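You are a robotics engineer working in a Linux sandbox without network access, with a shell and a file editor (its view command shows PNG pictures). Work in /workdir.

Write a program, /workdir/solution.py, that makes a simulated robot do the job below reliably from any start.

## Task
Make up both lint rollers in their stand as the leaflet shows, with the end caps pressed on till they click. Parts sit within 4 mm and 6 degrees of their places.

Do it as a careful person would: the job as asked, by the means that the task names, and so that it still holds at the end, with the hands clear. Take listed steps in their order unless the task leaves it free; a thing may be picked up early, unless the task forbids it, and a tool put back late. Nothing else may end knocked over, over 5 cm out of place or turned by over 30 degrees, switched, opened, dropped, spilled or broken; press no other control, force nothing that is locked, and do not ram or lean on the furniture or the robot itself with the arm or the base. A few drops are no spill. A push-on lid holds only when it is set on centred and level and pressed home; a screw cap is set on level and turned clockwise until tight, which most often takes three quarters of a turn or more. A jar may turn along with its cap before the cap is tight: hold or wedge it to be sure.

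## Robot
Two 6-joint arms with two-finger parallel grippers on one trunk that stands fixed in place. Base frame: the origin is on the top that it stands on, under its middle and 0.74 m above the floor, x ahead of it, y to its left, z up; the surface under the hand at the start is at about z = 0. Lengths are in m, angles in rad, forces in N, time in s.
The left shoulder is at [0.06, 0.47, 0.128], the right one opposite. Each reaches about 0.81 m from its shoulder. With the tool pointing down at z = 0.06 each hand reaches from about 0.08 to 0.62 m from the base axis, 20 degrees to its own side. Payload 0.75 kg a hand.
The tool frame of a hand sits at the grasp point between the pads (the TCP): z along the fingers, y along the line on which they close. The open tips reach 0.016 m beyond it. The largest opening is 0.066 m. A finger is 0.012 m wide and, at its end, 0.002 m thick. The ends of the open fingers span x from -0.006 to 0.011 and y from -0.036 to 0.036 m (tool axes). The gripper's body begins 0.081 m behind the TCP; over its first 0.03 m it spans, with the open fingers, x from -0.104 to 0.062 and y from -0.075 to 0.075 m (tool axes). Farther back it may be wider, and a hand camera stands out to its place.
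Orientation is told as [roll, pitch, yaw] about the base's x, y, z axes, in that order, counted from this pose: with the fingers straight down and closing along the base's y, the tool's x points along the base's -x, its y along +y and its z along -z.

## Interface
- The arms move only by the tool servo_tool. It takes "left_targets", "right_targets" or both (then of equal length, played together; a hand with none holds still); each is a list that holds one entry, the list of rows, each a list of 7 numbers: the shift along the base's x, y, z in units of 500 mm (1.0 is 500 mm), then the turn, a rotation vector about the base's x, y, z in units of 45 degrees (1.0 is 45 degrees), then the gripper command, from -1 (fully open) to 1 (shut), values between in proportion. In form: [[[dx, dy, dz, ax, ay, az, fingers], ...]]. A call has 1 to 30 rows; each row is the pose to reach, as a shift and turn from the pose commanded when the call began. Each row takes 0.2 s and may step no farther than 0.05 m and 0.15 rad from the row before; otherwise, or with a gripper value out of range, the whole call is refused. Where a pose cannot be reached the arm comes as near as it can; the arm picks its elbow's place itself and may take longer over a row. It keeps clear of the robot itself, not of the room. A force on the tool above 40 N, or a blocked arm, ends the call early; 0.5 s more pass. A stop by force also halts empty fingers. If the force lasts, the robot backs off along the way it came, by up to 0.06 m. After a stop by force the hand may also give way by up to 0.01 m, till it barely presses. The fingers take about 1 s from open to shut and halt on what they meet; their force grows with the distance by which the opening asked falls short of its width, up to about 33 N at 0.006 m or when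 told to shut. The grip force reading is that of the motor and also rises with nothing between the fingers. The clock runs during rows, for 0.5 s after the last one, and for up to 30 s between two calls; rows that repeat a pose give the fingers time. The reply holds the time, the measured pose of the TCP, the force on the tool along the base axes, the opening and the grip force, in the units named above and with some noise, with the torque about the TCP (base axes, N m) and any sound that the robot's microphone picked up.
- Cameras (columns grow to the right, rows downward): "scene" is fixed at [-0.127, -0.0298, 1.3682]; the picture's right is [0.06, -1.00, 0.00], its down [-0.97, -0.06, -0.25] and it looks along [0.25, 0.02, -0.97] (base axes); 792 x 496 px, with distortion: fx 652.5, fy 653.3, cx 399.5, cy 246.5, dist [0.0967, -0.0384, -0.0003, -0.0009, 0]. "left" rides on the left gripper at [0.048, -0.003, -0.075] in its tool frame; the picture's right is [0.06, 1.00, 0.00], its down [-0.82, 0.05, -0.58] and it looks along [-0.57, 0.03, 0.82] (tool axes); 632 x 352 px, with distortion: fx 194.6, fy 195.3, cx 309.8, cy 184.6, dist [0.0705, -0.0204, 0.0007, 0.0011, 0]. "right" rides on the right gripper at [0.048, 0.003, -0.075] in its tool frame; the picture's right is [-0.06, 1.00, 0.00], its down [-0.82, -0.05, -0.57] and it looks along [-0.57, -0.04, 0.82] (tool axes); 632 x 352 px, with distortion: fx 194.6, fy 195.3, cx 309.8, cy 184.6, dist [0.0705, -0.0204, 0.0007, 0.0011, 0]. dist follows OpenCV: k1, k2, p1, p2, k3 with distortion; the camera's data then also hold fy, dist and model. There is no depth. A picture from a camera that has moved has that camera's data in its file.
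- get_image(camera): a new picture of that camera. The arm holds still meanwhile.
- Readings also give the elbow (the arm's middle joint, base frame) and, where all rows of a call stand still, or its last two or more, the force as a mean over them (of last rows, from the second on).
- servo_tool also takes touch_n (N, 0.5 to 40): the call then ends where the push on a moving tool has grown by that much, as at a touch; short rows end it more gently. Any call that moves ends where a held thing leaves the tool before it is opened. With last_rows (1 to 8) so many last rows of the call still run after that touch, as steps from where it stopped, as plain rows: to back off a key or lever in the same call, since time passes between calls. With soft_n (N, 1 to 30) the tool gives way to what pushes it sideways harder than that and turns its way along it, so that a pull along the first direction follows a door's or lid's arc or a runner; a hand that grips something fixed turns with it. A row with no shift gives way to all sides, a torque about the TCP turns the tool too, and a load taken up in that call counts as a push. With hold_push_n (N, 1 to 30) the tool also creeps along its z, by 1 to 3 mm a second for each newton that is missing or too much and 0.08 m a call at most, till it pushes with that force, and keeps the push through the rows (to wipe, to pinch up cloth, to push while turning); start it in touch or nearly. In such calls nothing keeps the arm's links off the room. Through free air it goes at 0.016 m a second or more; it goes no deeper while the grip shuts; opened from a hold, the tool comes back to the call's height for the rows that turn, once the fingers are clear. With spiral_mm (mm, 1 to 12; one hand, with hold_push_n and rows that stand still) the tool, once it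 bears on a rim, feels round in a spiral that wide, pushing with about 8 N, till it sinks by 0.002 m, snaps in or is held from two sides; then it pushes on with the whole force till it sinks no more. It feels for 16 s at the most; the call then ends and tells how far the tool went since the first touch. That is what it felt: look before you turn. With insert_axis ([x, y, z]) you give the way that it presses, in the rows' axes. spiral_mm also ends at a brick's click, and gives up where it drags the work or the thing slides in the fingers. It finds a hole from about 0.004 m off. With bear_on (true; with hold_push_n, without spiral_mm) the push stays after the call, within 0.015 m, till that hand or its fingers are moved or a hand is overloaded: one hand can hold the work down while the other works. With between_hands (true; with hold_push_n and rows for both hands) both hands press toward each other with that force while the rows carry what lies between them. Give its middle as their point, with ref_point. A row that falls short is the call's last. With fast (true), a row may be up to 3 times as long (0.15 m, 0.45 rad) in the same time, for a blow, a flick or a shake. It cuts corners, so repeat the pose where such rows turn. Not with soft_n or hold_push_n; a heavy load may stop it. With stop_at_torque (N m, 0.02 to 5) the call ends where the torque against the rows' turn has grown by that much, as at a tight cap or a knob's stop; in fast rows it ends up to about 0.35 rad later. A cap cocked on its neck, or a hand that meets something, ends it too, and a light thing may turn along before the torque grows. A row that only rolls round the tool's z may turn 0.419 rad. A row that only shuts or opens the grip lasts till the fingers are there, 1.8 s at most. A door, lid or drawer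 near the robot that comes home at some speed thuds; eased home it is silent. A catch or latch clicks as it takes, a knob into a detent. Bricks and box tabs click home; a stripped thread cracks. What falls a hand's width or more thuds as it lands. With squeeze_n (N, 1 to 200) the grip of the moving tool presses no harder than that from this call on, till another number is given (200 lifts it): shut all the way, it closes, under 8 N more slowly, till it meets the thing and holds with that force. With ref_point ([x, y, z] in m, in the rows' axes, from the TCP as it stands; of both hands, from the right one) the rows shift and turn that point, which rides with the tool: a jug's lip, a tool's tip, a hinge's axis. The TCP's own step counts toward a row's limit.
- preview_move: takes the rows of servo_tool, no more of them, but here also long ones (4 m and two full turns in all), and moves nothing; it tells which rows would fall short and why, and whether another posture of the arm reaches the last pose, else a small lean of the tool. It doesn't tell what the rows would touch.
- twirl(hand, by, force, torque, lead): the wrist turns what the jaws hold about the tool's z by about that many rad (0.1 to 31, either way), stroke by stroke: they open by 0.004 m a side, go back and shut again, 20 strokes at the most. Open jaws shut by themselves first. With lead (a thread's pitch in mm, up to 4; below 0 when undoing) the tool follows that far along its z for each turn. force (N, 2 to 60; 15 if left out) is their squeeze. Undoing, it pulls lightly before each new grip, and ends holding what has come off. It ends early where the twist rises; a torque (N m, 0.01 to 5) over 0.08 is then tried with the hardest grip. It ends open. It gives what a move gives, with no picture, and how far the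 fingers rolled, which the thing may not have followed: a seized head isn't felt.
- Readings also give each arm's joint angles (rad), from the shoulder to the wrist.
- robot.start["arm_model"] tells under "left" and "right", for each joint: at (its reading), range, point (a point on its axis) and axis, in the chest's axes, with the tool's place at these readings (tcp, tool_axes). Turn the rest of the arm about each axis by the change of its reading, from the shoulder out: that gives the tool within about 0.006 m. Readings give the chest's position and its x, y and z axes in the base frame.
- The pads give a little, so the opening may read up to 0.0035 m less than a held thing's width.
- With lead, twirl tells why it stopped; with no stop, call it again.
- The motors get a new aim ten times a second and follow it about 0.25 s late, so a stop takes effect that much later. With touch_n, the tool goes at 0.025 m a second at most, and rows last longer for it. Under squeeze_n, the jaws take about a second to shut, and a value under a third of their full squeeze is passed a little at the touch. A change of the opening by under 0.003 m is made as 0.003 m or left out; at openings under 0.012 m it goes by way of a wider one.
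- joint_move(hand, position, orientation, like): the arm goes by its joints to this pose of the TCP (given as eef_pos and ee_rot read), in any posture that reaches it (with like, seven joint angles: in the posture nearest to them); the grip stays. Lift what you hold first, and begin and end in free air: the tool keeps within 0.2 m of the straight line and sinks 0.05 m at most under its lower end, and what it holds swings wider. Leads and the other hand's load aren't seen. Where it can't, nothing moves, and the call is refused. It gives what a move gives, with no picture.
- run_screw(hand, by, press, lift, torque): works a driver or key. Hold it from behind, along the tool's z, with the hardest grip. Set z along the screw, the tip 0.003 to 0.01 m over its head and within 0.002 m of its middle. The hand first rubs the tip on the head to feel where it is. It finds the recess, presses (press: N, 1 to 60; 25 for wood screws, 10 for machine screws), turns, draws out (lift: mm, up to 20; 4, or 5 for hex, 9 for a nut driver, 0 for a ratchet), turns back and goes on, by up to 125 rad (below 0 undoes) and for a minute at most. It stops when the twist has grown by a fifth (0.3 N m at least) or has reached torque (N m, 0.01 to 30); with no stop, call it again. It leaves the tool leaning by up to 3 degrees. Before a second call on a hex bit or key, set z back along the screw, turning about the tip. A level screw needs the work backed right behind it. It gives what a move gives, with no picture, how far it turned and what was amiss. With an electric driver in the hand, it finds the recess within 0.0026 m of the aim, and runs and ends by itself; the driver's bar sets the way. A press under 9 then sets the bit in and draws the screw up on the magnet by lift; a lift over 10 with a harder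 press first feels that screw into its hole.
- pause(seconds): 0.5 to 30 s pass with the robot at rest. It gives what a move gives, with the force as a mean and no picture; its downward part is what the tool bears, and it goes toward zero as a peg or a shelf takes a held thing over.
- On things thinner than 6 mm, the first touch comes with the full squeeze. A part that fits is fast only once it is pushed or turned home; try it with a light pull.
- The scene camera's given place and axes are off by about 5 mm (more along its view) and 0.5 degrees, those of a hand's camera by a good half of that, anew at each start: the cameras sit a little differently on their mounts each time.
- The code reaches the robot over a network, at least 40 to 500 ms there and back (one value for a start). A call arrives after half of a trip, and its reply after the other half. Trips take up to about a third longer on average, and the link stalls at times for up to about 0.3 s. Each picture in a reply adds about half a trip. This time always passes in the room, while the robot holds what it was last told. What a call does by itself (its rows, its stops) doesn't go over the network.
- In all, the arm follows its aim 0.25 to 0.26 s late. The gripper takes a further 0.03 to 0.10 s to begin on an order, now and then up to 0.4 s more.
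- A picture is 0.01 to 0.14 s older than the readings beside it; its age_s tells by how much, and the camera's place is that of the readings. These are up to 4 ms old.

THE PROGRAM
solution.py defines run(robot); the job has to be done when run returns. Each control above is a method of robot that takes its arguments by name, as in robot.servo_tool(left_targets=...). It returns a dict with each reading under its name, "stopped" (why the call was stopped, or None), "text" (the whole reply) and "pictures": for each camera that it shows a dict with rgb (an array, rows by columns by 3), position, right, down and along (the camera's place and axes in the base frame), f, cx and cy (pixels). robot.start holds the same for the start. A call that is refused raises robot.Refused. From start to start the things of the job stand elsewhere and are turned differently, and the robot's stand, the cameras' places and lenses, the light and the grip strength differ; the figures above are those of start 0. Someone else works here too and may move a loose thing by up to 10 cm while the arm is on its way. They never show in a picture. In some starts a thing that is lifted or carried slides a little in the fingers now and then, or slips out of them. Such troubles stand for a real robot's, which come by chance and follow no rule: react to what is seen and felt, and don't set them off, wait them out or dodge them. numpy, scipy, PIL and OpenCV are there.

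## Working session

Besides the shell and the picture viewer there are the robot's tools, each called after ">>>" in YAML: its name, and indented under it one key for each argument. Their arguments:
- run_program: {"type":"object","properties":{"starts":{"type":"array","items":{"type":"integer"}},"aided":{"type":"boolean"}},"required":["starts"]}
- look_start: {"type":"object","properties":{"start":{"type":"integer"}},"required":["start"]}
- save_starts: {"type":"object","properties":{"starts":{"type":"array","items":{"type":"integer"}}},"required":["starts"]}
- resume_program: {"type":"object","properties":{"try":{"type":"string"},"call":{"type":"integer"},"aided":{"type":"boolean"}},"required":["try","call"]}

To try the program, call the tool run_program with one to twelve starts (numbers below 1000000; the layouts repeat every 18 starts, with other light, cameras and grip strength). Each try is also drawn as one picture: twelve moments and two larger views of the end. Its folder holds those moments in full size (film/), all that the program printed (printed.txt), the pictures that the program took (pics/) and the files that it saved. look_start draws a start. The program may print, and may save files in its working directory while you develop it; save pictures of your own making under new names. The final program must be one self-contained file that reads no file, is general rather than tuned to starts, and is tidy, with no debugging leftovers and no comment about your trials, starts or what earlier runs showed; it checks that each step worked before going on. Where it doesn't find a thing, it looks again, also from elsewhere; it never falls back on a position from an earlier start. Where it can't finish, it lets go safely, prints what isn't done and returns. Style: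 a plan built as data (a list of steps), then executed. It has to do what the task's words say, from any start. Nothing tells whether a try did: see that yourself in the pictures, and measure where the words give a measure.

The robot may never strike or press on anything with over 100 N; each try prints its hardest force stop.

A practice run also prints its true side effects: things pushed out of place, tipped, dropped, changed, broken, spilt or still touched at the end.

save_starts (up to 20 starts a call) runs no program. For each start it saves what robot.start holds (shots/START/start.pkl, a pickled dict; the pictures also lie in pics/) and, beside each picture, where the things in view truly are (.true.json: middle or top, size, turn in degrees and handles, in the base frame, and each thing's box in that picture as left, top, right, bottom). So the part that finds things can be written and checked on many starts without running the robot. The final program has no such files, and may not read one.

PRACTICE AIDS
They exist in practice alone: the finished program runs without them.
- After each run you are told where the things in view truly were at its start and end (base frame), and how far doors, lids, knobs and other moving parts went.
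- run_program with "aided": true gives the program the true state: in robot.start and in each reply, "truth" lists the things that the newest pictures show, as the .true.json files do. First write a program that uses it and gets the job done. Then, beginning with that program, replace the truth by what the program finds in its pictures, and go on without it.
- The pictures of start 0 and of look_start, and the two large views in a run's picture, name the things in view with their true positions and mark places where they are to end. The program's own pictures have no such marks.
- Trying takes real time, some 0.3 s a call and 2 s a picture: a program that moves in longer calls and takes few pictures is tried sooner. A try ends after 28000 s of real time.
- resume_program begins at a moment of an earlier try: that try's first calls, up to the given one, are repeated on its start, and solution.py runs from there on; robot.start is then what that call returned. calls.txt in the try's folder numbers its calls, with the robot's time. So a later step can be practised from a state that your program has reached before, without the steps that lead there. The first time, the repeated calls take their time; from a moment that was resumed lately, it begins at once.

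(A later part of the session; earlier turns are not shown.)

```bash
cd /workdir; cat parts/60_planning.py
```

```text
# ---------------------------------------------------------------------------------------------
# Planning: where to grip, where to watch from, and how to get there
# ---------------------------------------------------------------------------------------------

STANDOFF = 0.055    # how far back along the fingers a grip is approached from, and left
LIFT = 0.045
HOVER = 0.020
SLACK = 0.003       # how much of the planned room a grip may lose by coming out a little differently
ELBOW_ROOM = 0.007  # how much more room the arms give each other than other things
SPINS = spun(2, np.arange(0, 360, 15) * DEG)


def parked(arm):
    return np.array([-0.3 * SIDES[arm.side], -0.3, 1.8, 0.0, 1.2, 0.0])


def as_obstacle(arm, joints):
    centres, radii = body_balls(links(arm.base, joints), arm.opening)
    return Thing("arm", pose(), shape=Balls(centres, radii + ELBOW_ROOM))


def gap(balls, things):
    """How near each set of balls comes to any of the things."""
    centres, radii = balls
    return np.concatenate([np.minimum.reduce([(thing.distance(batch) - radii).min(-1) for thing in things])
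                           for batch in np.array_split(centres, centres.size // 60000 + 1)])


def backed(tools, by):
    return tools @ pose(p=-Z * by)


def route(arm, goal, obstacles, detour, margin=0.025):
    """Joint angles to pass through, so that the arm and what it holds keep clear of the obstacles."""
    def clearance(joints):
        frames = links(arm.base, joints)
        centres, radii = body_balls(frames, arm.opening)
        if arm.held:
            carried = arm.held.shape.balls()
            centres = np.hstack([centres, apply_each(frames[-1] @ arm.held.T, carried[:, :3])])
            radii = np.append(radii, carried[:, 3])
        upper, hand = len(UPPER_ARM_BALLS), len(UPPER_ARM_BALLS) + len(FOREARM_BALLS)
        own = length(centres[:, :upper, None] - centres[:, None, hand:]) - radii[:upper, None] - radii[hand:]
        return np.minimum(gap((centres, radii), obstacles), own.min((1, 2)))

    def roomy(joints):
        from_ends = cdist(joints * SWEEP, ends * SWEEP)
        return clearance(joints) >= np.minimum((at_ends - 2 * MM + 0.08 * from_ends).min(1), margin)

    def passable(a, b):
        return roomy(np.linspace(a, b, int(length((b - a) * SWEEP) / 0.008) + 2)).all()

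    ends = np.array([arm.joints, goal])
    at_ends = np.minimum(clearance(ends), 0.6 * margin)
    if not detour and passable(*ends):
        return [goal]
    share = np.clip(random.uniform(-0.4, 1.4, (500, 1)), 0, 1)
    vias = ends[0] + share * (goal - ends[0]) + random.normal(size=(500, 6)) * random.uniform(0.05, 0.6, (500, 1))
    vias = np.clip(vias, LOWEST + 0.15, HIGHEST - 0.15)
    vias = vias[(np.abs(vias[:, 4]) > 0.15) & (vias[:, 2] > 0.5)]
    nodes = np.vstack([ends, vias[roomy(vias)][:150]])
    costs, tried = cdist(nodes * SWEEP, nodes * SWEEP) ** 1.2 + 0.04, set()
    costs[0, 1] = costs[1, 0] = 0
    for _ in range(600):
        totals, towards = dijkstra(costs, indices=1, return_predecessors=True)
        if np.isinf(totals[0]):
            break
        path = [0]
        while path[-1] != 1:
            a, b = path[-1], towards[path[-1]]
            if (a, b) not in tried and not passable(nodes[a], nodes[b]):
                costs[a, b] = costs[b, a] = 0
                break
            tried.add((a, b))
            path.append(b)
        else:
            return nodes[path[1:]]
    if margin > 0.015:
        return route(arm, goal, obstacles, detour, margin / 2)
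    raise Trouble(f"no clear way for the {arm.side} arm")


def rate(arm, ways, opening, obstacles, close_by=(), slack=0):
    """Joint angles and costs for candidate ways of the tool (..., poses along the way, 4, 4), with either bend of
    the wrist as a new first axis. Obstacles are given room where there is any; things close by are just not touched.
    After setbacks the costs are shuffled a little, so that the same way is not chosen again and again."""
    joints = np.stack([joints_for(arm.base, ways, bend) for bend in (1, -1)])
    costs = np.full(joints.shape[:-2], np.inf)
    usable = np.ptp(joints, axis=-2).max(-1) < 1.1
    if usable.any():
        balls = body_balls(links(arm.base, joints[usable]), opening)
        room = gap(balls, obstacles).min(-1)
        fits = (room > 3 * MM - slack) & (gap(balls, close_by).min(-1) > MM - slack if close_by else True)
        elbow, wrist = joints[usable][..., 2], np.abs(joints[usable][..., 3:])
        cost = (8 * np.maximum(1 - room / 0.02, 0) ** 2 + 6 * np.maximum(1 - wrist[..., 1].min(-1) / 0.6, 0) ** 2
                + 0.15 * (wrist[..., ::2] ** 2).sum(-1).max(-1) + 12 * np.maximum(1.25 - elbow.min(-1), 0) ** 2)
        costs[usable] = np.where(fits, cost + random.uniform(0, arm.setbacks, cost.shape), np.inf)
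    return joints, costs


# Where a part may be gripped, best first: height on it and depth beyond the TCP (mm) and, under a flange, the steepest
# slope of the fingers that clears it (degrees). Then their best slope, and the squeeze (N).
Place = namedtuple("Place", "height depth steepest", defaults=[90])
Grips = namedtuple("Grips", "places slope squeeze")
GRIPS = {
    "pink handle": Grips([(57, 7, 25), (108, 3), (130, 3)], 25, 30),
    "white handle": Grips([(75, 4, 25), (66, 7, 35)], 25, 30),
    "short roll": Grips([(36, 3), (52, 3)], 40, 6),
    "long roll": Grips([(52, 3), (70, 3), (88, 3)], 40, 4.5),
    "spool": Grips([(52, 3), (70, 3), (90, 3)], 40, 25),
    "pink cap": Grips([(10, 11), (12, 10), (13, 8)], 55, 30),
    "white cap": Grips([(10, 11), (12, 10), (13, 8)], 55, 30),
    "cover": Grips([(60, 3), (85, 3), (115, 3)], 35, 8),
}
SLOPES = (5, 15, 25, 35, 45, 55, 70, 88)
REVERSIBLE = ("short roll", "long roll", "spool")

Transfer = namedtuple("Transfer", "cost arm reverse grip joints")


def grip_poses(name, any_grip):
    """Tool poses in the part's frame, and their costs. For fitting, the hand's camera has to be toward its foot."""
    grips, poses, costs = GRIPS[name], [], []
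    for (rank, place), slope in product(enumerate(Place(*place) for place in grips.places), SLOPES):
        if slope <= place.steepest:
            tool, height = backed(spun(1, (90 + slope) * DEG), place.depth * MM), place.height * MM
            tools = [shifted(tool, Z * height)]
            if any_grip:
                mirrored = height if name.endswith("handle") else PARTS[name].height - height
                tools += [shifted(spun(0, np.pi) @ tool, Z * mirrored)]
                tools += [tool @ spun(2, np.pi) for tool in tools]
            poses += tools
            costs += [0.6 * rank + ((slope - grips.slope) / 20) ** 2] * len(tools)
    return np.array(poses), np.array(costs)


def opening_for(part):
    return min(2 * part.shape.radius_at(GRIPS[part.name].places[0][0] * MM) + 0.022, WIDEST)


def reversal(part):
    return shifted(spun(0, np.pi), Z * part.shape.height)


def ways_down(tools, travel):
    """The ways that come down to these poses from over travel above them, and then draw back."""
    rises = np.linspace(travel + HOVER, 0, 4)
    return np.stack([*(shifted(tools, Z * rise) for rise in rises), backed(tools, STANDOFF)], -3)


def cheapest(joints, costs, lack):
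    if np.isinf(costs.min()):
        raise Trouble(lack)
    return joints[np.unravel_index(costs.argmin(), costs.shape)]


def plan_transfer(arm, part, seat, travel, obstacles, ground, beneath, any_grip):
    """The best way for an arm to take a part, such that it can bring it down by travel into the pose seat; or None."""
    grips, grip_costs = grip_poses(part.name, any_grip)
    grips, opening = SPINS @ grips[:, None], opening_for(part)
    give_joints, give_costs = rate(arm, ways_down(seat @ grips, travel), opening, obstacles, [*ground, *beneath])
    transfers = []
    for reverse in (False, True) if part.name in REVERSIBLE and part.axis[2] < 0.7 and not any_grip else (False,):
        tools = (part.world @ reversal(part) if reverse else part.world) @ grips
        ways = [*(backed(tools, by) for by in np.linspace(STANDOFF, 0, 4)), shifted(tools, Z * LIFT)]
        take_joints, take_costs = rate(arm, np.stack(ways, -3), opening, [*obstacles, *beneath], [*ground, part])
        change = take_joints[:, None, :, :, None, -1] - give_joints[None, :, :, None, :, 0]
        costs = (take_costs[:, None, :, :, None] + give_costs[None, :, :, None, :] + grip_costs[:, None, None]
                 + np.nan_to_num(length(change * SWEEP)))
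        bend, _, kind, spin, _ = np.unravel_index(costs.argmin(), costs.shape)
        if np.isfinite(costs.min()):
            transfers.append(Transfer(costs.min(), arm, reverse, grips[kind, spin], take_joints[bend, kind, spin, 0]))
    return min(transfers, key=first, default=None)


def plan_give(arm, seat, travel, obstacles, close_by):
    """Joint angles along the best way to bring what the arm holds down by travel into the pose seat."""
    ways = ways_down(seat @ SPINS @ inv(arm.held.T), travel)
    joints, costs = rate(arm, ways, opening_for(arm.held), obstacles, close_by, SLACK)
    costs += np.nan_to_num(length((joints[..., 0, :] - arm.joints) * SWEEP))
    return cheapest(joints, costs, f"there is no room to put the {arm.held.name} down as it is held")


def viewpoints(arm, point, distance, slope, sides, obstacles):
    """Joint angles from which the hand's camera sees a point between the open fingers, and their costs: it is to look
    from about the distance and the slope (degrees) given, and from one of the sides (level directions)."""
    distances, slopes, headings = np.array(list(product(
        distance * np.array([0.85, 1, 1.2, 1.5, 2]), slope + np.array([-15, 0, 15, 30]), range(0, 360, 15)))).T
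    turns = spun(2, headings * DEG) @ spun(1, (125 + slopes) * DEG)
    cameras = turns @ arm.mount
    eyes = point - cameras[:, :3, 2] * distances[:, None]
    joints, costs = rate(arm, shifted(turns, eyes - cameras[:, :3, 3])[:, None], WIDEST, obstacles)
    sight = point + unit(eyes - point)[:, None] * np.linspace(0.05, distances, 12).T[:, :, None]
    costs += 4 * np.abs(np.log(distances / distance)) + ((slopes - slope) / 20) ** 2
    costs += 6 * np.clip(1 - gap((sight, 0.0), obstacles) / 0.015, 0, 1)
    facing = (unit(flat(eyes - point)) @ unit(flat(sides)).T).max(1)
    return joints[..., 0, :], costs + 4 * (1 - facing * np.abs(facing))
```

```bash
cd /workdir && cat parts/70_search.py
```

```text
# ---------------------------------------------------------------------------------------------
# Searching the bench for things
# ---------------------------------------------------------------------------------------------

CORNER, EXTENT = np.array([-0.1, -0.72]), np.array([0.9, 1.44])     # the part of the top that is searched
NEAR_BOARD = 0.23
CAPS = ("pink cap", "white cap")

# A way for a thing to rest: its pose at the origin; the mix of the logarithms of red, green and blue in which it then
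# stands out from the ground; and heights at which it does. An upright roll also stands out by the hole in its top.
Rest = namedtuple("Rest", "pose tint heights")
WHITE, PINK, AZURE, HAZE, HOLE = (1, 1, -0.5), (1.6, -1.2, 0.4), (-1, 0, 1), (-2, 0, 3), (-0.5, 0, 0)


def lying(name, tint, height=None, rise=0):
    """On its side, with its middle at a height and its axis rising by an angle (degrees)."""
    height = height or PARTS[name].radius
    return Rest(shifted(spun(1, (90 - rise) * DEG), Z * height) @ pose(p=-Z * PARTS[name].height / 2), tint, [height])


RESTS = {
    "board": [Rest(pose(), (1, -1, 0), [0.003])],
    "stand": [Rest(pose(), (-1, 1, 0), [0.006, 0.023, 0.04])],
    "leaflet": [Rest(spun(1, 29.3 * DEG), (0, 2, -1), [0.01, 0.09, 0.17, 0.25])],
    "tub": [Rest(pose(), WHITE, [0.085])],
    "spool": [Rest(pose(), AZURE, [0.02, 0.06, 0.098]), lying("spool", AZURE)],
    "pink handle": [lying("pink handle", PINK, *way) for way in ((0.0174, 7), (0.022, 0), (0.0176, -6))],
    "pink cap": [Rest(pose(), PINK, [0.01]), lying("pink cap", PINK)],
    "white handle": [lying("white handle", WHITE, *way) for way in ((0.027, 8.5), (0.0295, 0), (0.0245, -11))],
    "long roll": [Rest(pose(), WHITE, [0.02, 0.07]), Rest(pose(), HOLE, [0.1]), lying("long roll", WHITE)],
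    "short roll": [Rest(pose(), WHITE, [0.015, 0.04]), Rest(pose(), HOLE, [0.064]), lying("short roll", WHITE)],
    "white cap": [Rest(pose(), WHITE, [0.01]), lying("white cap", WHITE)],
    "cover": [Rest(pose(), HAZE, [0.04, 0.085, 0.127]), lying("cover", HAZE)],
}


def lattice(corner, counts, cell, z):
    x, y = np.indices(counts) * cell
    return np.stack([x + corner[0], y + corner[1], 0 * x + z], -1)


def against_ground(view, known, board):
    """How each pixel differs from the bare ground behind it, in the logarithm of each colour; a fourth channel
    weighs it, with nothing for what is known already and little for a view whose pose is unsure."""
    pixels = lattice((1, 1), view.size // 3, 3, 0)[..., :2].swapaxes(0, 1)
    rays = view.rays(pixels).reshape(*pixels.shape[:2], 3)
    ends = view.eye + rays * np.minimum((view.eye[2] - Board.height) / np.maximum(-rays[..., 2:], 1e-3), 3)
    seen = cv2.erode(np.uint8(view.shows(ends, known)), np.ones((3, 3))) > 0
    zones = np.digitize(board.distance(flat(ends)), [-0.006, 0.002, NEAR_BOARD]) if board else 0 * seen
    colours, ground = view.sample(pixels), np.zeros(ends.shape, np.float32)
    for zone in range(3):
        if (seen & (zones == zone)).any():
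            ground[zones >= zone] = np.median(colours[seen & (zones == zone)], axis=0)
    ground, seen = (cv2.resize(np.float32(image), tuple(view.size)) for image in (ground, seen))
    return np.dstack([np.log((view.rgb + 12) / (ground + 12)), seen * (1 if view.placed else 0.15)])


def stencil(thing, tint, spots, cell):
    """Weights for the spots of a layer: above 0 where a thing has the tint, below 0 just round that."""
    if tint == HOLE:
        beyond = (length(flat(spots)) - thing.shape.radius) / cell
        inside, round_it, against = np.clip(-0.9 - beyond, 0, 1), np.exp(-((beyond + 0.4) / 0.75) ** 2), 1
    else:
        beyond = thing.distance(spots) / cell
        inside, round_it, against = np.clip(0.5 - beyond, 0, 1), (beyond > 0.3) & (beyond < 3.5), 0.85
    return inside / inside.sum() - against * round_it / round_it.sum()


def candidates(images, name, rest, board):
    """Likely poses for a thing that rests in one way. The views are laid over each other at some heights; there its
    tint has to stand out inside its outline, and not round it."""
    thing = Thing(name, rest.pose)
    size = length(flat(apply(thing.T, thing.shape.corners))).max()
    cell = max(size / 35, 0.004)
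    half = int(size / cell) + 4
    yaws = np.arange(0.0, 360, 360 if name in PARTS and thing.axis[2] > 0.9 else np.clip(150 // half, 3, 10))
    turns = [cv2.getRotationMatrix2D((half, half), yaw, 1) for yaw in yaws]
    cells, scores = lattice(CORNER, (EXTENT / cell).astype(int), cell, 0), 0
    for z in rest.heights:
        seen = np.array([view.sample(view.project(cells + Z * (z + 0.006)), image) for view, image in images.items()])
        tints, weights = np.tanh(seen[..., :3] @ np.float32(rest.tint) / 0.35), seen[..., 3]
        layer = (tints * weights).sum(0) / (weights.sum(0) + 1)
        spots = lattice(-half * cell * LEVEL, (2 * half + 1,) * 2, cell, z)
        pattern = stencil(thing, rest.tint, spots, cell) / len(rest.heights)
        scores += np.array([cv2.filter2D(layer, -1, cv2.warpAffine(pattern, turn, pattern.shape)) for turn in turns])
        layers.append(layer * 0.7 + 0.3); del layers[:-9]  # dev
    if board:
        scores *= board.distance(cells) < NEAR_BOARD
        cells[..., 2] = Board.height * (board.distance(cells) < 0) * (name != "leaflet")
    peaks = np.argwhere((scores == ndimage.maximum_filter(scores, 7, mode="wrap")) & (scores > 0.4 * scores.max()))
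    return [(scores[k, i, j], shifted(spun(2, yaws[k] * DEG), cells[i, j]) @ rest.pose)
            for k, i, j in peaks[np.argsort(-scores[tuple(peaks.T)])][:6]]


layers = []  # dev


def likeness(views, thing, others):
    """How like a thing the views are where it is taken to be, by edges and by colour, and on how many samples."""
    share, count = support(views, thing, others)
    if thing.name in PARTS:
        outlines = [Outline(view, thing, others) for view in views]
        sides = [outline.sides(outline.view)[:, outline.cue == thing.shape.cue]
                 for outline in outlines if thing.shape.cue in outline.cue]
        if sides:
            inner, outer = np.hstack(sides)
            likeness.hue = np.median(inner @ [1, -1, 0])  # dev
            if thing.shape.clear:
                share += 0.25 * np.mean(np.tanh((inner - outer) @ HAZE / 0.1) * (outer @ AZURE < 0.2))
            elif (np.median(inner @ [1, -1, 0]) > REDDISH) != (thing.shape.cue == RED):
                share /= 2
    return share, count


def vanished(outline, view, others):
    """Whether a later view from the same place has lost the contrast that there was across an outline."""
    seen = view.shows(outline.points, [other for other in others if other.name != outline.thing.name])
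    if seen.sum() < max(20, 0.35 * len(seen)):
        return False
    before, after = (np.subtract(*outline.sides(each))[seen] for each in (outline.view, view))
    gauge = before / (length(before) ** 2 + 0.15 ** 2)[:, None]
    kept, full = (np.clip((gauge * each).sum(1), -1, 1) for each in (after, before))
    note("kept", outline.thing.name, kept.sum() / full.sum(), full.sum(), seen.sum()) if kept.sum() < vanished.show * full.sum() else 0  # dev
    return kept.sum() < full.sum() / 3


vanished.show = 0.5  # dev


def astride(part, board):
    """Whether a part may be resting partly on the board and partly beside it."""
    return np.ptp(np.sign(board.distance(flat(apply(part.world, part.shape.corners))))) > 0


def footings(part, board, margin=4 * MM):
    """The poses in which an upright part can stand about where it is: on the board, beside it, astride its edge."""
    place, radius = flat(part.middle), part.shape.radius
    local = apply(inv(board.world), place)[:2]
    beyond, side = max(zip(np.abs(local) - Board.half, (0, 1)))
    tilt = Board.height / (radius + np.clip(beyond - 2 * MM, 0, radius))
    axis = board.world[:3, side] * np.sign(local[side]) * tilt + Z * np.sqrt(1 - tilt ** 2)
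    tilted = axis_pose(place - flat(axis) * part.shape.height / 2 + Z * radius * tilt, axis)
    ways = (pose(p=place + Z * Board.height), -1, 0), (tilted, 0, radius), (pose(p=place), radius, 1)
    return [T for T, least, most in ways if least - margin < beyond < most + margin]


def fit_resting(views, thing, others, board, leeways):
    """Fits a thing that rests on the ground, within each of several leeways; on the board's edge it may be tilted."""
    corners, freedoms, starts = thing.shape.corners, [[LEVEL, Z]], None
    if thing.name in PARTS and thing.axis[2] > 0.8:
        starts = footings(thing, board)
    elif thing.name in PARTS and astride(thing, board):
        freedoms.append([(1, 1, 0.7), (1.5, 1.5, 1)])
    size = length(corners - corners.mean(0)).max()
    spreads = [leeway * np.divide(freedom, [[1], [size]]) for leeway, freedom in product(leeways, freedoms)]
    best_fit(views, thing, others, spreads, corners.mean(0), starts)


def tint_at(view, part, points, tint, others):
    """How much of a tint a view has at some points of a part; NaN where it does not show them."""
    points = apply(part.world, np.vstack(points))
    seen = view.shows(points, others)
    if seen.mean() < 0.4:
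        return np.nan
    return np.median(np.log(view.sample(view.project(points[seen])[None]) + 12) @ tint)


def closedness(views, part, height, others):
    """Whether an end of the cover or of a cap looks closed (above 0) or open (below 0). A cap's open end has a dark
    socket. The cover's open end shows one layer of its bluish plastic, where the wall beside it shows two."""
    votes, end, outward, ring = [0.0], Z * height, Z if height else -Z, spokes(36)
    for view in views:
        eye = apply(inv(part.world), view.eye) - end
        if part.shape.clear:
            near = ring[ring @ unit(flat(eye)) > 0.6] * part.shape.radius
            here = [end + ring * radius for radius in (0.008, 0.014, 0.02)]
            there = [end + near - outward * depth for depth in (0.006, 0.012, 0.018, 0.024)]
            tint, least = np.multiply(AZURE, 3), -0.02
        else:
            here, there, tint, least = [end + ring * 0.0015], [end + ring * 0.01], np.ones(3) / 3, -0.12
        vote = tint_at(view, part, here, tint, others) - tint_at(view, part, there, tint, others) - least
        if outward @ unit(eye) > 0.45 and np.isfinite(vote):
            votes.append(np.clip(vote, -0.1, 0.1) / length(eye))
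    note("closedness", part.name, height, np.array(votes) * 100)  # dev
    return sum(votes)


def turn_right_way(views, part, others):
    """Takes the end of a part that looks closed for its top."""
    others = [other for other in others if other is not part]
    if closedness(views, part, 0, others) > closedness(views, part, part.shape.height, others):
        part.T = part.T @ reversal(part)


def dropped_into(seat, views, known):
    """The part that belongs in a seat, if the views show it there; or None."""
    part, placed = copy(seat), [view for view in views if view.placed]
    best_fit(placed, part, known, [([MM, MM, 2 * MM], LEVEL * DEG)], Z * part.shape.height / 2)
    note("in seat", part.name, *likeness(placed, part, known))  # dev
    return part if likeness(placed, part, known)[0] > 0.44 else None


def locate(views, name, known, board, last_seen=None):
    """The thing of that name where the views show it best, or None."""
    def tried(score, start, leeways):
        thing = Thing(name, start)
        fit_resting(placed, thing, known, board, leeways if name in PARTS else wide)
        share, count = likeness(placed, thing, known)
        has_room = name not in PARTS or min(other.distance(thing.middle) for other in known) > 4 * MM
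        return (share * count / (count + 40) + 0.3 * score) * has_room, score, thing

    images = {view: against_ground(view, known, board) for view in views}
    placed, wide = [view for view in views if view.placed], [4 * MM, 12 * MM]
    results = [tried(*candidate, [4 * MM] if rank else wide) for rest in RESTS[name]
               for rank, candidate in enumerate(candidates(images, name, rest, board))]
    results += [tried(0.3, last_seen.T, [2 * MM])] if last_seen else []
    results += [tried(score, thing.T, [2 * MM, 5 * MM]) for _, score, thing in sorted(results, key=first)[-2:]]
    merit, _, best = max(results, key=first, default=(0, 0, None))
    locate.results = [(r[0], r[2]) for r in results]  # dev
    if board and merit < 0.44:
        return None
    if name in CAPS:
        turn_right_way(placed, best, known)
    return best
```

View /workdir/runs/033_start228/film.png

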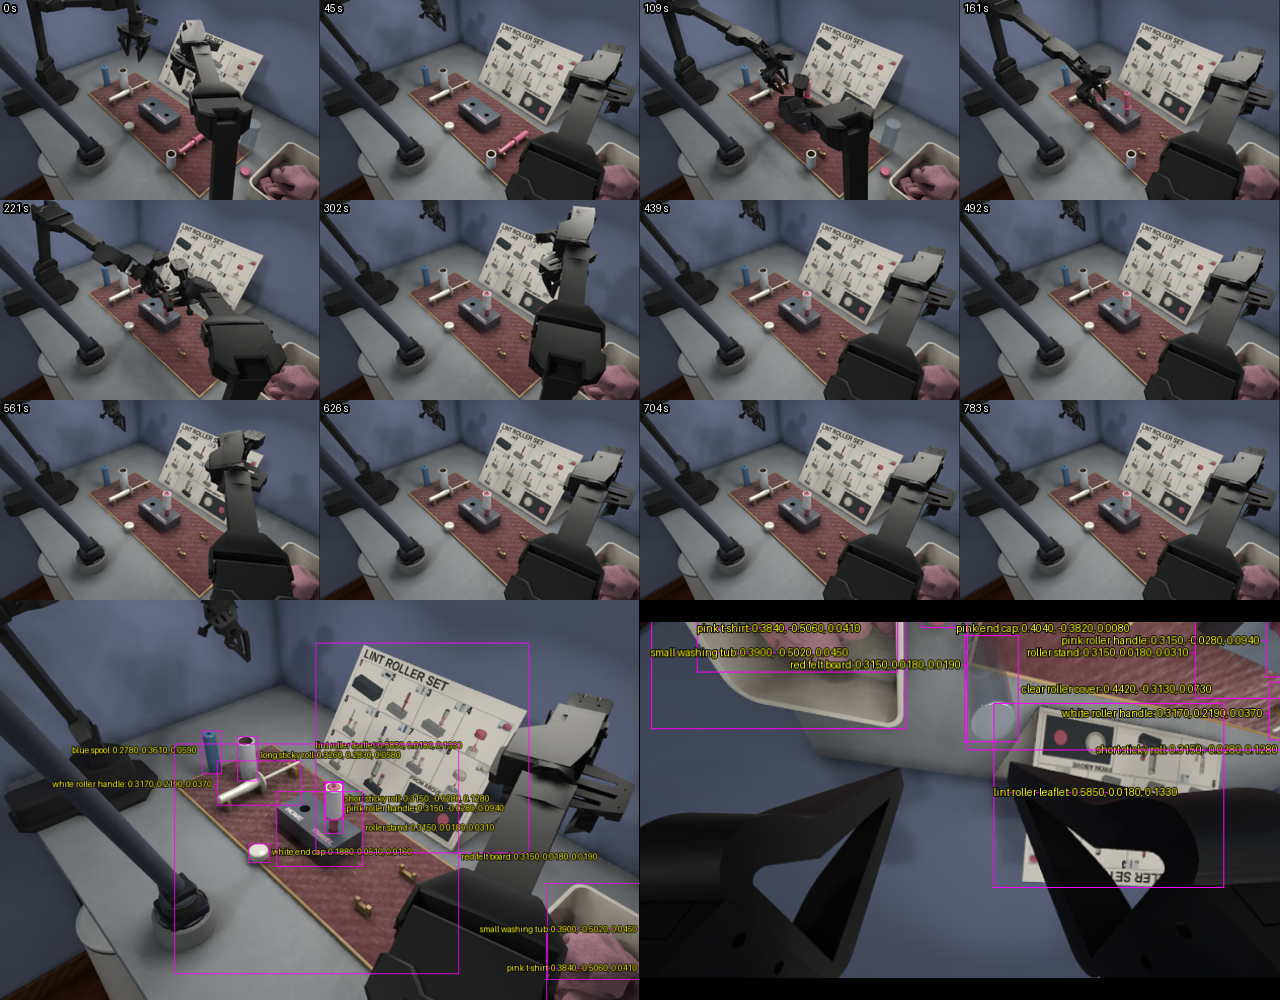

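View /workdir/runs/033_start230/film.png

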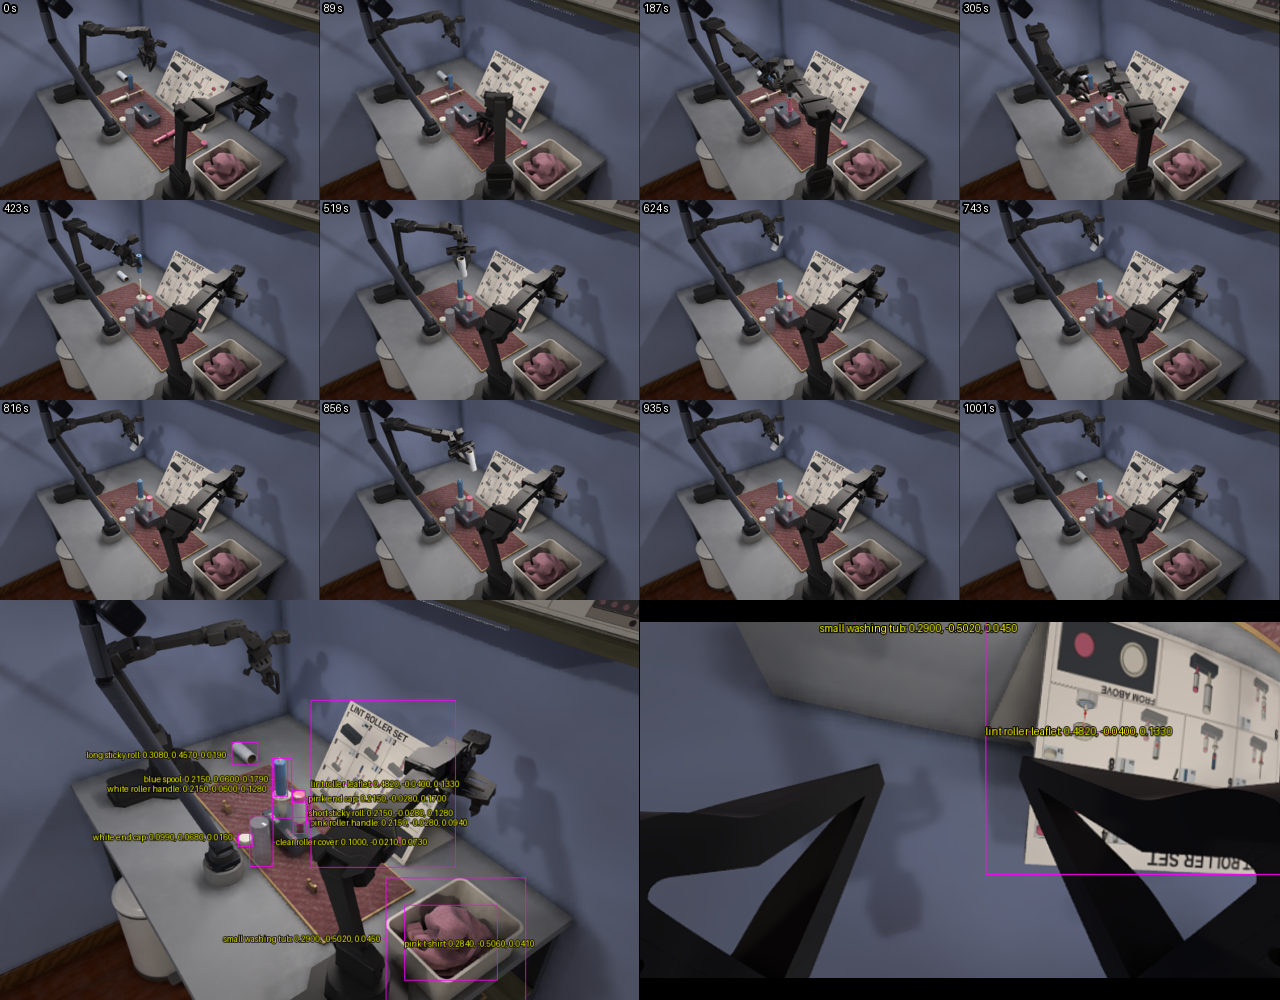

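```bash
cd /workdir && cat parts/20_shapes.py parts/40_kinematics.py
```

```text
# ---------------------------------------------------------------------------------------------
# Shapes: the edges that each thing shows to a camera, and what it hides
# ---------------------------------------------------------------------------------------------

# What tells the two sides of an edge apart; it is greater on the inner side.
ANY, PALE, BRIGHT, DARK, RED, NOT_RED, BLUE, HAZY, WOOD = range(9)


def edge_rows(points, along, outward, cue):
    """Edge samples as rows of: point, direction of the edge, direction away from the thing, cue."""
    rows = np.empty((len(points), 10))
    rows[:, 0:3], rows[:, 3:6], rows[:, 6:9], rows[:, 9] = points, along, outward, cue
    return rows


def line_edge(a, b, outward, cue, spacing):
    a, b = np.asarray(a, float), np.asarray(b, float)
    count = max(2, int(length(b - a) / spacing))
    return edge_rows(a + (b - a) * ((np.arange(count) + 0.5) / count)[:, None], unit(b - a), outward, cue)


def spokes(count):
    angle = (np.arange(count) + 0.5) * 2 * np.pi / count
    return np.column_stack([np.cos(angle), np.sin(angle), 0 * angle])


def round_about(radial):
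    return radial[:, [1, 0, 2]] * [-1, 1, 0]


def rectangle_edges(half_x, half_y, z, cue, spacing):
    corners = [(half_x, half_y, z), (-half_x, half_y, z), (-half_x, -half_y, z), (half_x, -half_y, z)]
    return [line_edge(corners[k], corners[(k + 1) % 4], out, cue, spacing) for k, out in enumerate((Y, -X, -Y, X))]


class Lathe:
    """A round part: its outline as (height, radius) in mm, the corners that show as rims, the rings that
    show on its ends and the cylinders (from, to, radius) that enclose it."""

    def __init__(self, outline, rims, cue, rings=(), hull=None, clear=False):
        self.outline = np.array(outline, float) * MM
        self.rims, self.cue, self.rings, self.clear = rims, cue, rings, clear
        self.height, self.radius = self.outline.max(0)
        self.corners = np.array([*product((-self.radius, self.radius), (-self.radius, self.radius), (0, self.height))])
        self.hull = np.array(hull) * MM if hull else [(0.0, self.height, self.radius)]
        self.bands = [(a, b) for a, b in zip(self.outline, self.outline[1:]) if b[0] - a[0] > 1.4 * MM]
        self.cores = [(a[0] + 0.1 * MM, b[0] - 0.1 * MM, min(a[1], b[1]) - 0.3 * MM) for a, b in self.bands]

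    def radius_at(self, z):
        return np.interp(z, *self.outline.T)

    def edges(self, eye, focal):
        rows = [self.flank(eye, focal, a, b) for a, b in self.bands]
        rows += [self.rim(eye, focal, k) for k in self.rims]
        for z, facing in ((0, eye[2] < 0), (self.height, eye[2] > self.height)):
            if facing and abs(unit(eye - Z * z)[2]) > 0.3:
                for radius, cue in self.rings:
                    radial = spokes(self.samples(eye, focal, z, 2 * np.pi * radius * MM))
                    rows.append(edge_rows(radial * radius * MM + Z * z, round_about(radial), radial, cue))
        return np.vstack(rows)

    @staticmethod
    def samples(eye, focal, z, extent, least=10):
        return int(np.clip(extent * focal / length(eye - Z * z) / 3, least, 70))

    def flank(self, eye, focal, a, b):
        """Where the line of sight grazes the band between outline corners a and b."""
        middle = (a[0] + b[0]) / 2
        count = self.samples(eye, focal, middle, (b[0] - a[0]) * length(unit(eye - Z * middle)[:2]), 1)
        z, radius = np.tile(a + (b - a) * ((np.arange(count) + 0.5) / count)[:, None], (2, 1)).T
        slope = (b[1] - a[1]) / (b[0] - a[0])
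        graze = (radius + slope * (eye[2] - z)) / max(length(eye[:2]), 1e-9)
        angle = np.arctan2(eye[1], eye[0]) + np.repeat([1, -1], count) * np.arccos(np.clip(graze, -1, 1))
        radial = np.column_stack([np.cos(angle), np.sin(angle), 0 * angle])
        points = radial * radius[:, None] + Z * z[:, None]
        return edge_rows(points, unit(radial * slope + Z), radial, self.cue)[np.abs(graze) < 0.95]

    def rim(self, eye, focal, k):
        """Outline corner k all round; it has the part's cue where it is seen against the background."""
        closed = np.vstack([[0, 0], self.outline, [self.height, 0]])
        z, radius = closed[k + 1]
        radial = spokes(self.samples(eye, focal, z, 2 * np.pi * radius))
        points = radial * radius + Z * z
        normals = [unit(radial * dz - Z * dr) for dz, dr in np.diff(closed[k:k + 3], axis=0)]
        below, above = (((eye - points) * normal).sum(1) > 0 for normal in normals)
        cue = np.where(below != above, self.cue, ANY)
        rows = edge_rows(points, round_about(radial), unit(normals[0] + normals[1]), cue)
        return rows if self.clear else rows[below | above]

    def hides(self, eye, points):
        return np.zeros(len(points), bool) if self.clear else behind_cylinders(eye, points, self.cores)

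    def distance(self, points):
        radial, z = np.hypot(points[..., 0], points[..., 1]), points[..., 2]
        return np.minimum.reduce([outside(radial - radius, np.maximum(z0 - z, z - z1)) for z0, z1, radius in self.hull])

    def balls(self):
        """Balls (x, y, z, radius) that fill the part."""
        rows = []
        for z0, z1, radius in self.hull:
            size = min(radius, max((z1 - z0) / 2, 4 * MM), 12 * MM)
            ring = spokes(6 if radius > size else 1) * (radius - size)
            for z in np.linspace(z0 + size, z1 - size, int(np.ceil((z1 - z0) / size / 2))):
                rows += [[x, y, z, size] for x, y, _ in ring]
        return np.array(rows)


class Box:
    """A solid between two corners, with any edges of it that are looked for."""

    def __init__(self, low, high, rows=()):
        self.low, self.high, self.rows = np.array(low, float), np.array(high, float), rows
        self.corners = np.array([*product(*zip(low, high))])

    def edges(self, eye, focal):
        return np.vstack(self.rows)

    def hides(self, eye, points):
        return behind_box(eye, points, self.low + 0.4 * MM, self.high - 0.4 * MM)

    def distance(self, points):
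        return outside(*(np.maximum(self.low[k] - points[..., k], points[..., k] - self.high[k]) for k in range(3)))


class Balls:
    def __init__(self, centres, radii):
        self.centres, self.radii = centres.reshape(-1, 3), np.resize(radii, centres.size // 3)

    def distance(self, points):
        return (cdist(points.reshape(-1, 3), self.centres) - self.radii).min(1).reshape(points.shape[:-1])


class Board(Box):
    """The felt board with its wooden frame."""
    half, height = np.array([0.140, 0.350]), 0.008

    def __init__(self):
        felt = np.vstack(rectangle_edges(*self.half - 0.0055, self.height, WOOD, 0.008))
        felt[:, 6:9] *= -1
        super().__init__([*-self.half, -0.02], [*self.half, self.height], felt)

    def edges(self, eye, focal):
        """The felt's edge, thinned out where it is far away."""
        rays = self.rows[:, :3] - eye
        pixels = 0.008 * focal * length(np.cross(rays, self.rows[:, 3:6])) / length(rays) ** 2
        return self.rows[np.diff(np.cumsum(np.minimum(pixels / 4, 1) ** 2) // 1, prepend=0) > 0]


class Stand(Box):
    """The block with its two holes (sideways place, radius), each named as it is labelled."""
    half, height, depth = np.array([0.042, 0.085]), 0.046, 0.038
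    holes = {"HOME": (0.0423, 0.0111), "TRAVEL": (-0.046, 0.0091)}

    def __init__(self):
        rows = rectangle_edges(*self.half, self.height, ANY, 0.004)
        for y, radius in self.holes.values():
            radial = spokes(32)
            rows.append(edge_rows(radial * radius + [0, y, self.height], round_about(radial), radial, DARK))
        for corner in self.half * [(1, 1), (1, -1), (-1, 1), (-1, -1)]:
            rows.append(line_edge([*corner, 0.012], [*corner, self.height], unit([*np.sign(corner), 0]), ANY, 0.005))
        super().__init__([*-self.half, 0], [*self.half, self.height], rows)

    def edges(self, eye, focal):
        rows = np.vstack(self.rows)
        beyond = rows[:, :3] + unit(rows[:, :3] - eye) * 0.01
        rows[(rows[:, 9] == ANY) & ~self.hides(eye, beyond), 9] = NOT_RED
        return rows


class Leaflet(Box):
    def __init__(self, half=0.21, height=0.307):
        rows = [line_edge([0, -half, z], [0, half, z], out, BRIGHT, 0.012) for z, out in ((0.002, -Z), (height, Z))]
        rows += [line_edge(out * half, out * half + Z * height, out, BRIGHT, 0.012) for out in (Y, -Y)]
        super().__init__([-0.002, -half, 0], [0.015, half, height], rows)

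    def hides(self, eye, points):
        return super().hides(eye, points) & (points[:, 0] > MM)


class Rim(Box):
    """The rim of the washing tub."""
    half, height, width = np.array([0.1215, 0.0915]), 0.089, 0.008

    def __init__(self):
        rows = [side[3:-3] for side in rectangle_edges(*self.half, self.height, BRIGHT, 0.008)]
        super().__init__([*-self.half, self.height - self.width], [*self.half, self.height], rows)

    def distance(self, points):
        return np.maximum(super().distance(points), (self.half - np.abs(points[..., :2])).min(-1) - self.width)


class Fingers:
    """The fingers as their hand's camera sees them: x, y beyond half the opening and z in mm, in tool axes."""
    lines = [((4.8, -0.2, 15.6), (-3.9, 0.2, 14.9), (0, -1, 1), 0.8),
             ((-2.4, 0.2, 12.6), (-24.0, 6.2, -47.2), (-0.3, -1, 0), 2.0),
             ((8.0, 1.6, 17.4), (15.5, 17.3, -19.7), (1, 0, 1), 1.5),
             ((23.7, 10.7, -43.1), (26.0, 22.2, -44.8), (1, 0, 1), 1.0)]
    corners = [(5, 0, 16), (8, 1.6, 18), (-4, 0, 15), (-24, 6, -47), (-24, 9, -75), (-24, 120, -75), (15, 90, -40)]

    def __init__(self, opening):
        self.opening = opening

    def place(self, points, side):
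        return (np.array(points) * MM + Y * self.opening / 2) * [1, side, 1]

    def edges(self, eye, focal):
        return np.vstack([line_edge(*self.place([a, b], side), np.multiply(outward, [1, side, 1]), DARK, spacing * MM)
                          for side in (1, -1) for a, b, outward, spacing in self.lines])

    def hides(self, eye, points):
        return np.zeros(len(points), bool)


PARTS = {
    "pink handle": Lathe([(0, 7), (1, 7.9), (42, 7.9), (56, 9.4), (63, 9.4), (73, 8), (77, 8), (77, 17.5), (80, 17.5),
                          (80, 10.8), (144, 10.8), (146, 8.7), (146, 3.9), (153.8, 3.9), (155, 2.7)],
                         rims=(1, 7, 8, 10, 14), cue=RED, hull=[(0, 77, 9.4), (77, 80, 17.5), (80, 155, 11)]),
    "white handle": Lathe([(0, 9), (1, 10), (49, 10), (70, 12.1), (82, 12.1), (99, 9.8), (106, 10.8), (106, 26),
                           (108, 26), (108, 21.9), (112, 21.9), (112, 4), (190, 4), (222.8, 4), (224, 2.8)],
                          rims=(1, 7, 8, 10, 14), cue=PALE, hull=[(0, 106, 12), (106, 112, 26), (112, 224, 4)]),
    "short roll": Lathe([(0, 16.1), (64, 16.1)], rims=(0, 1), cue=PALE, rings=[(12.6, DARK)]),
    "long roll": Lathe([(0, 19.5), (100, 19.5)], rims=(0, 1), cue=PALE, rings=[(16.8, DARK)]),
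    "spool": Lathe([(0, 13.5), (1.3, 14.9), (100.7, 14.9), (102, 13.5)], rims=(1, 2), cue=BLUE, rings=[(4.5, DARK)]),
    "pink cap": Lathe([(0, 16.4), (14.4, 16.4), (16, 14.8)], rims=(0, 1, 2), cue=RED),
    "white cap": Lathe([(0, 19.4), (14.4, 19.4), (16, 17.8)], rims=(0, 1, 2), cue=PALE),
    "cover": Lathe([(0, 25), (130, 25)], rims=(0, 1), cue=HAZY, clear=True),
}
SHAPES = {"board": Board(), "stand": Stand(), "leaflet": Leaflet(), "tub": Rim(), **PARTS}
# ---------------------------------------------------------------------------------------------
# The arm's build. Joint angles may be stacked along any leading axes.
# ---------------------------------------------------------------------------------------------

SIDES = {"left": 1.0, "right": -1.0}
SHOULDER = np.array([0.06, 0.47, 0.128])
UPPER_ARM, FOREARM, HAND = np.array([0.05955, 0.0, 0.3]), 0.3, 0.1997
CHAIN = [(pose(), 2), (pose(), 1), (shifted(spun(1, -90 * DEG), UPPER_ARM), 1), (pose(p=X * FOREARM), 0),
         (pose(), 1), (pose(), 0)]
TOOL = shifted(spun(1, 90 * DEG), X * HAND)
HAND_CAMERA = np.array([0.0475, -0.0028, -0.0753])
FINGERS_DOWN = np.diag([-1.0, 1.0, -1.0])
LOWEST = np.array([-3.054, -1.815, 0.035, -3.054, -1.833, -3.054])
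HIGHEST = np.array([3.054, 1.222, 3.107, 3.054, 2.199, 3.054])
WIDEST = 0.066
SWEEP = np.array([0.5, 0.5, 0.45, 0.2, 0.25, 0.13])     # about how far the hand sweeps for a radian of each joint
MASSES = [(1, UPPER_ARM / 2, 0.8), (2, X * 0.15, 0.85), (5, np.array([0.08, 0.0, 0.01]), 0.75)]

# Balls (x, y, z, radius) that enclose each link; those of a finger are counted from its inner face.
UPPER_ARM_BALLS = MM * np.array([(0, 0, 160, 42), (0, 0, 220, 42), (0, 0, 285, 42), (60, 0, 300, 72)])
FOREARM_BALLS = MM * np.array([(75, 0, 0, 50), (130, 0, 0, 45), (185, 0, 0, 45), (240, 0, 0, 45), (295, 0, 0, 47)])
GRIPPER_BALLS = MM * np.array([(0, 0, -160, 44), (0, 0, -122, 44), (-82, 0, -113, 37), (-50, 0, -122, 30),
                               (53, 0, -84, 30), (32, 0, -105, 22),
                               *((x, y, -92, 21) for x in (-9, 9) for y in (-58, -35, -12, 12, 35, 58))])
FINGER_BALLS = MM * np.array([(side * x, y, z, radius) for side in (-1, 1) for x, y, z, radius in (
    (3, 1.5, 13.5, 2.5), (4, 3, 6, 3), (5, 5, -1, 4.5), (7, 7.5, -10, 5.5), (9, 10, -20, 7), (12, 13, -31, 8.5),
    (15, 16, -43, 11), (9, 22, -62, 15), (8, 24, -76, 16))])


def links(base, joints):
    """The frames of the six links, then the tool's."""
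    frames = []
    for k, (offset, axis) in enumerate(CHAIN):
        base = base @ offset @ spun(axis, joints[..., k])
        frames.append(base)
    return [*frames, base @ TOOL]


def joints_for(base, tool, bend, margin=0.15):
    """The angles that put the tool at a pose, the wrist bent down (1) or up (-1); NaN where it is out of reach."""
    wrist = inv(base) @ tool @ inv(TOOL)
    x, y, z = np.moveaxis(wrist[..., :3, 3], -1, 0)
    upper, skew = length(UPPER_ARM), np.arctan2(UPPER_ARM[0], UPPER_ARM[2])
    cosine = (x * x + y * y + z * z - upper ** 2 - FOREARM ** 2) / (2 * upper * FOREARM)
    elbow = np.arccos(np.clip(cosine, -1, 1))
    waist = np.arctan2(y, x)
    lean = np.arctan2(np.hypot(x, y), z) - np.arctan2(FOREARM * np.sin(elbow), upper + FOREARM * np.cos(elbow))
    M = spun(1, 90 * DEG - lean - elbow) @ spun(2, -waist) @ wrist
    joints = np.stack(np.broadcast_arrays(
        waist, lean - skew, elbow + skew, np.arctan2(bend * M[..., 1, 0], -bend * M[..., 2, 0]),
        bend * np.arccos(np.clip(M[..., 0, 0], -1, 1)), np.arctan2(bend * M[..., 0, 1], bend * M[..., 0, 2])), -1)
    within = (elbow > 0.1 + 2 * margin) & ((joints > LOWEST + margin) & (joints < HIGHEST - margin)).all(-1)
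    return np.where(within[..., None], joints, np.nan)


def leverage(frames, point):
    """For each joint, a row: how a point that rides on the tool shifts, and how it turns."""
    axes = np.array([frame[:3, axis] for frame, (_, axis) in zip(frames, CHAIN)])
    return np.hstack([np.cross(axes, point - np.array(frames)[:6, :3, 3]), axes])


def load(joints):
    """The torque that the arm's own weight puts on each joint."""
    frames = links(pose(), joints)
    return sum(-9.81 * mass * leverage(frames, apply(frames[link], centre))[:, 2] * (np.arange(6) <= link)
               for link, centre, mass in MASSES)


def body_balls(frames, opening):
    """Centres and radii of the balls of a whole arm, from the shoulder out."""
    finger = FINGER_BALLS + [0, opening / 2, 0, 0]
    groups = [(1, UPPER_ARM_BALLS), (2, FOREARM_BALLS), (6, GRIPPER_BALLS), (6, finger), (6, finger * [1, -1, 1, 1])]
    return (np.concatenate([apply_each(frames[link], balls[:, :3]) for link, balls in groups], -2),
            np.concatenate([balls[:, 3] for _, balls in groups]))
```

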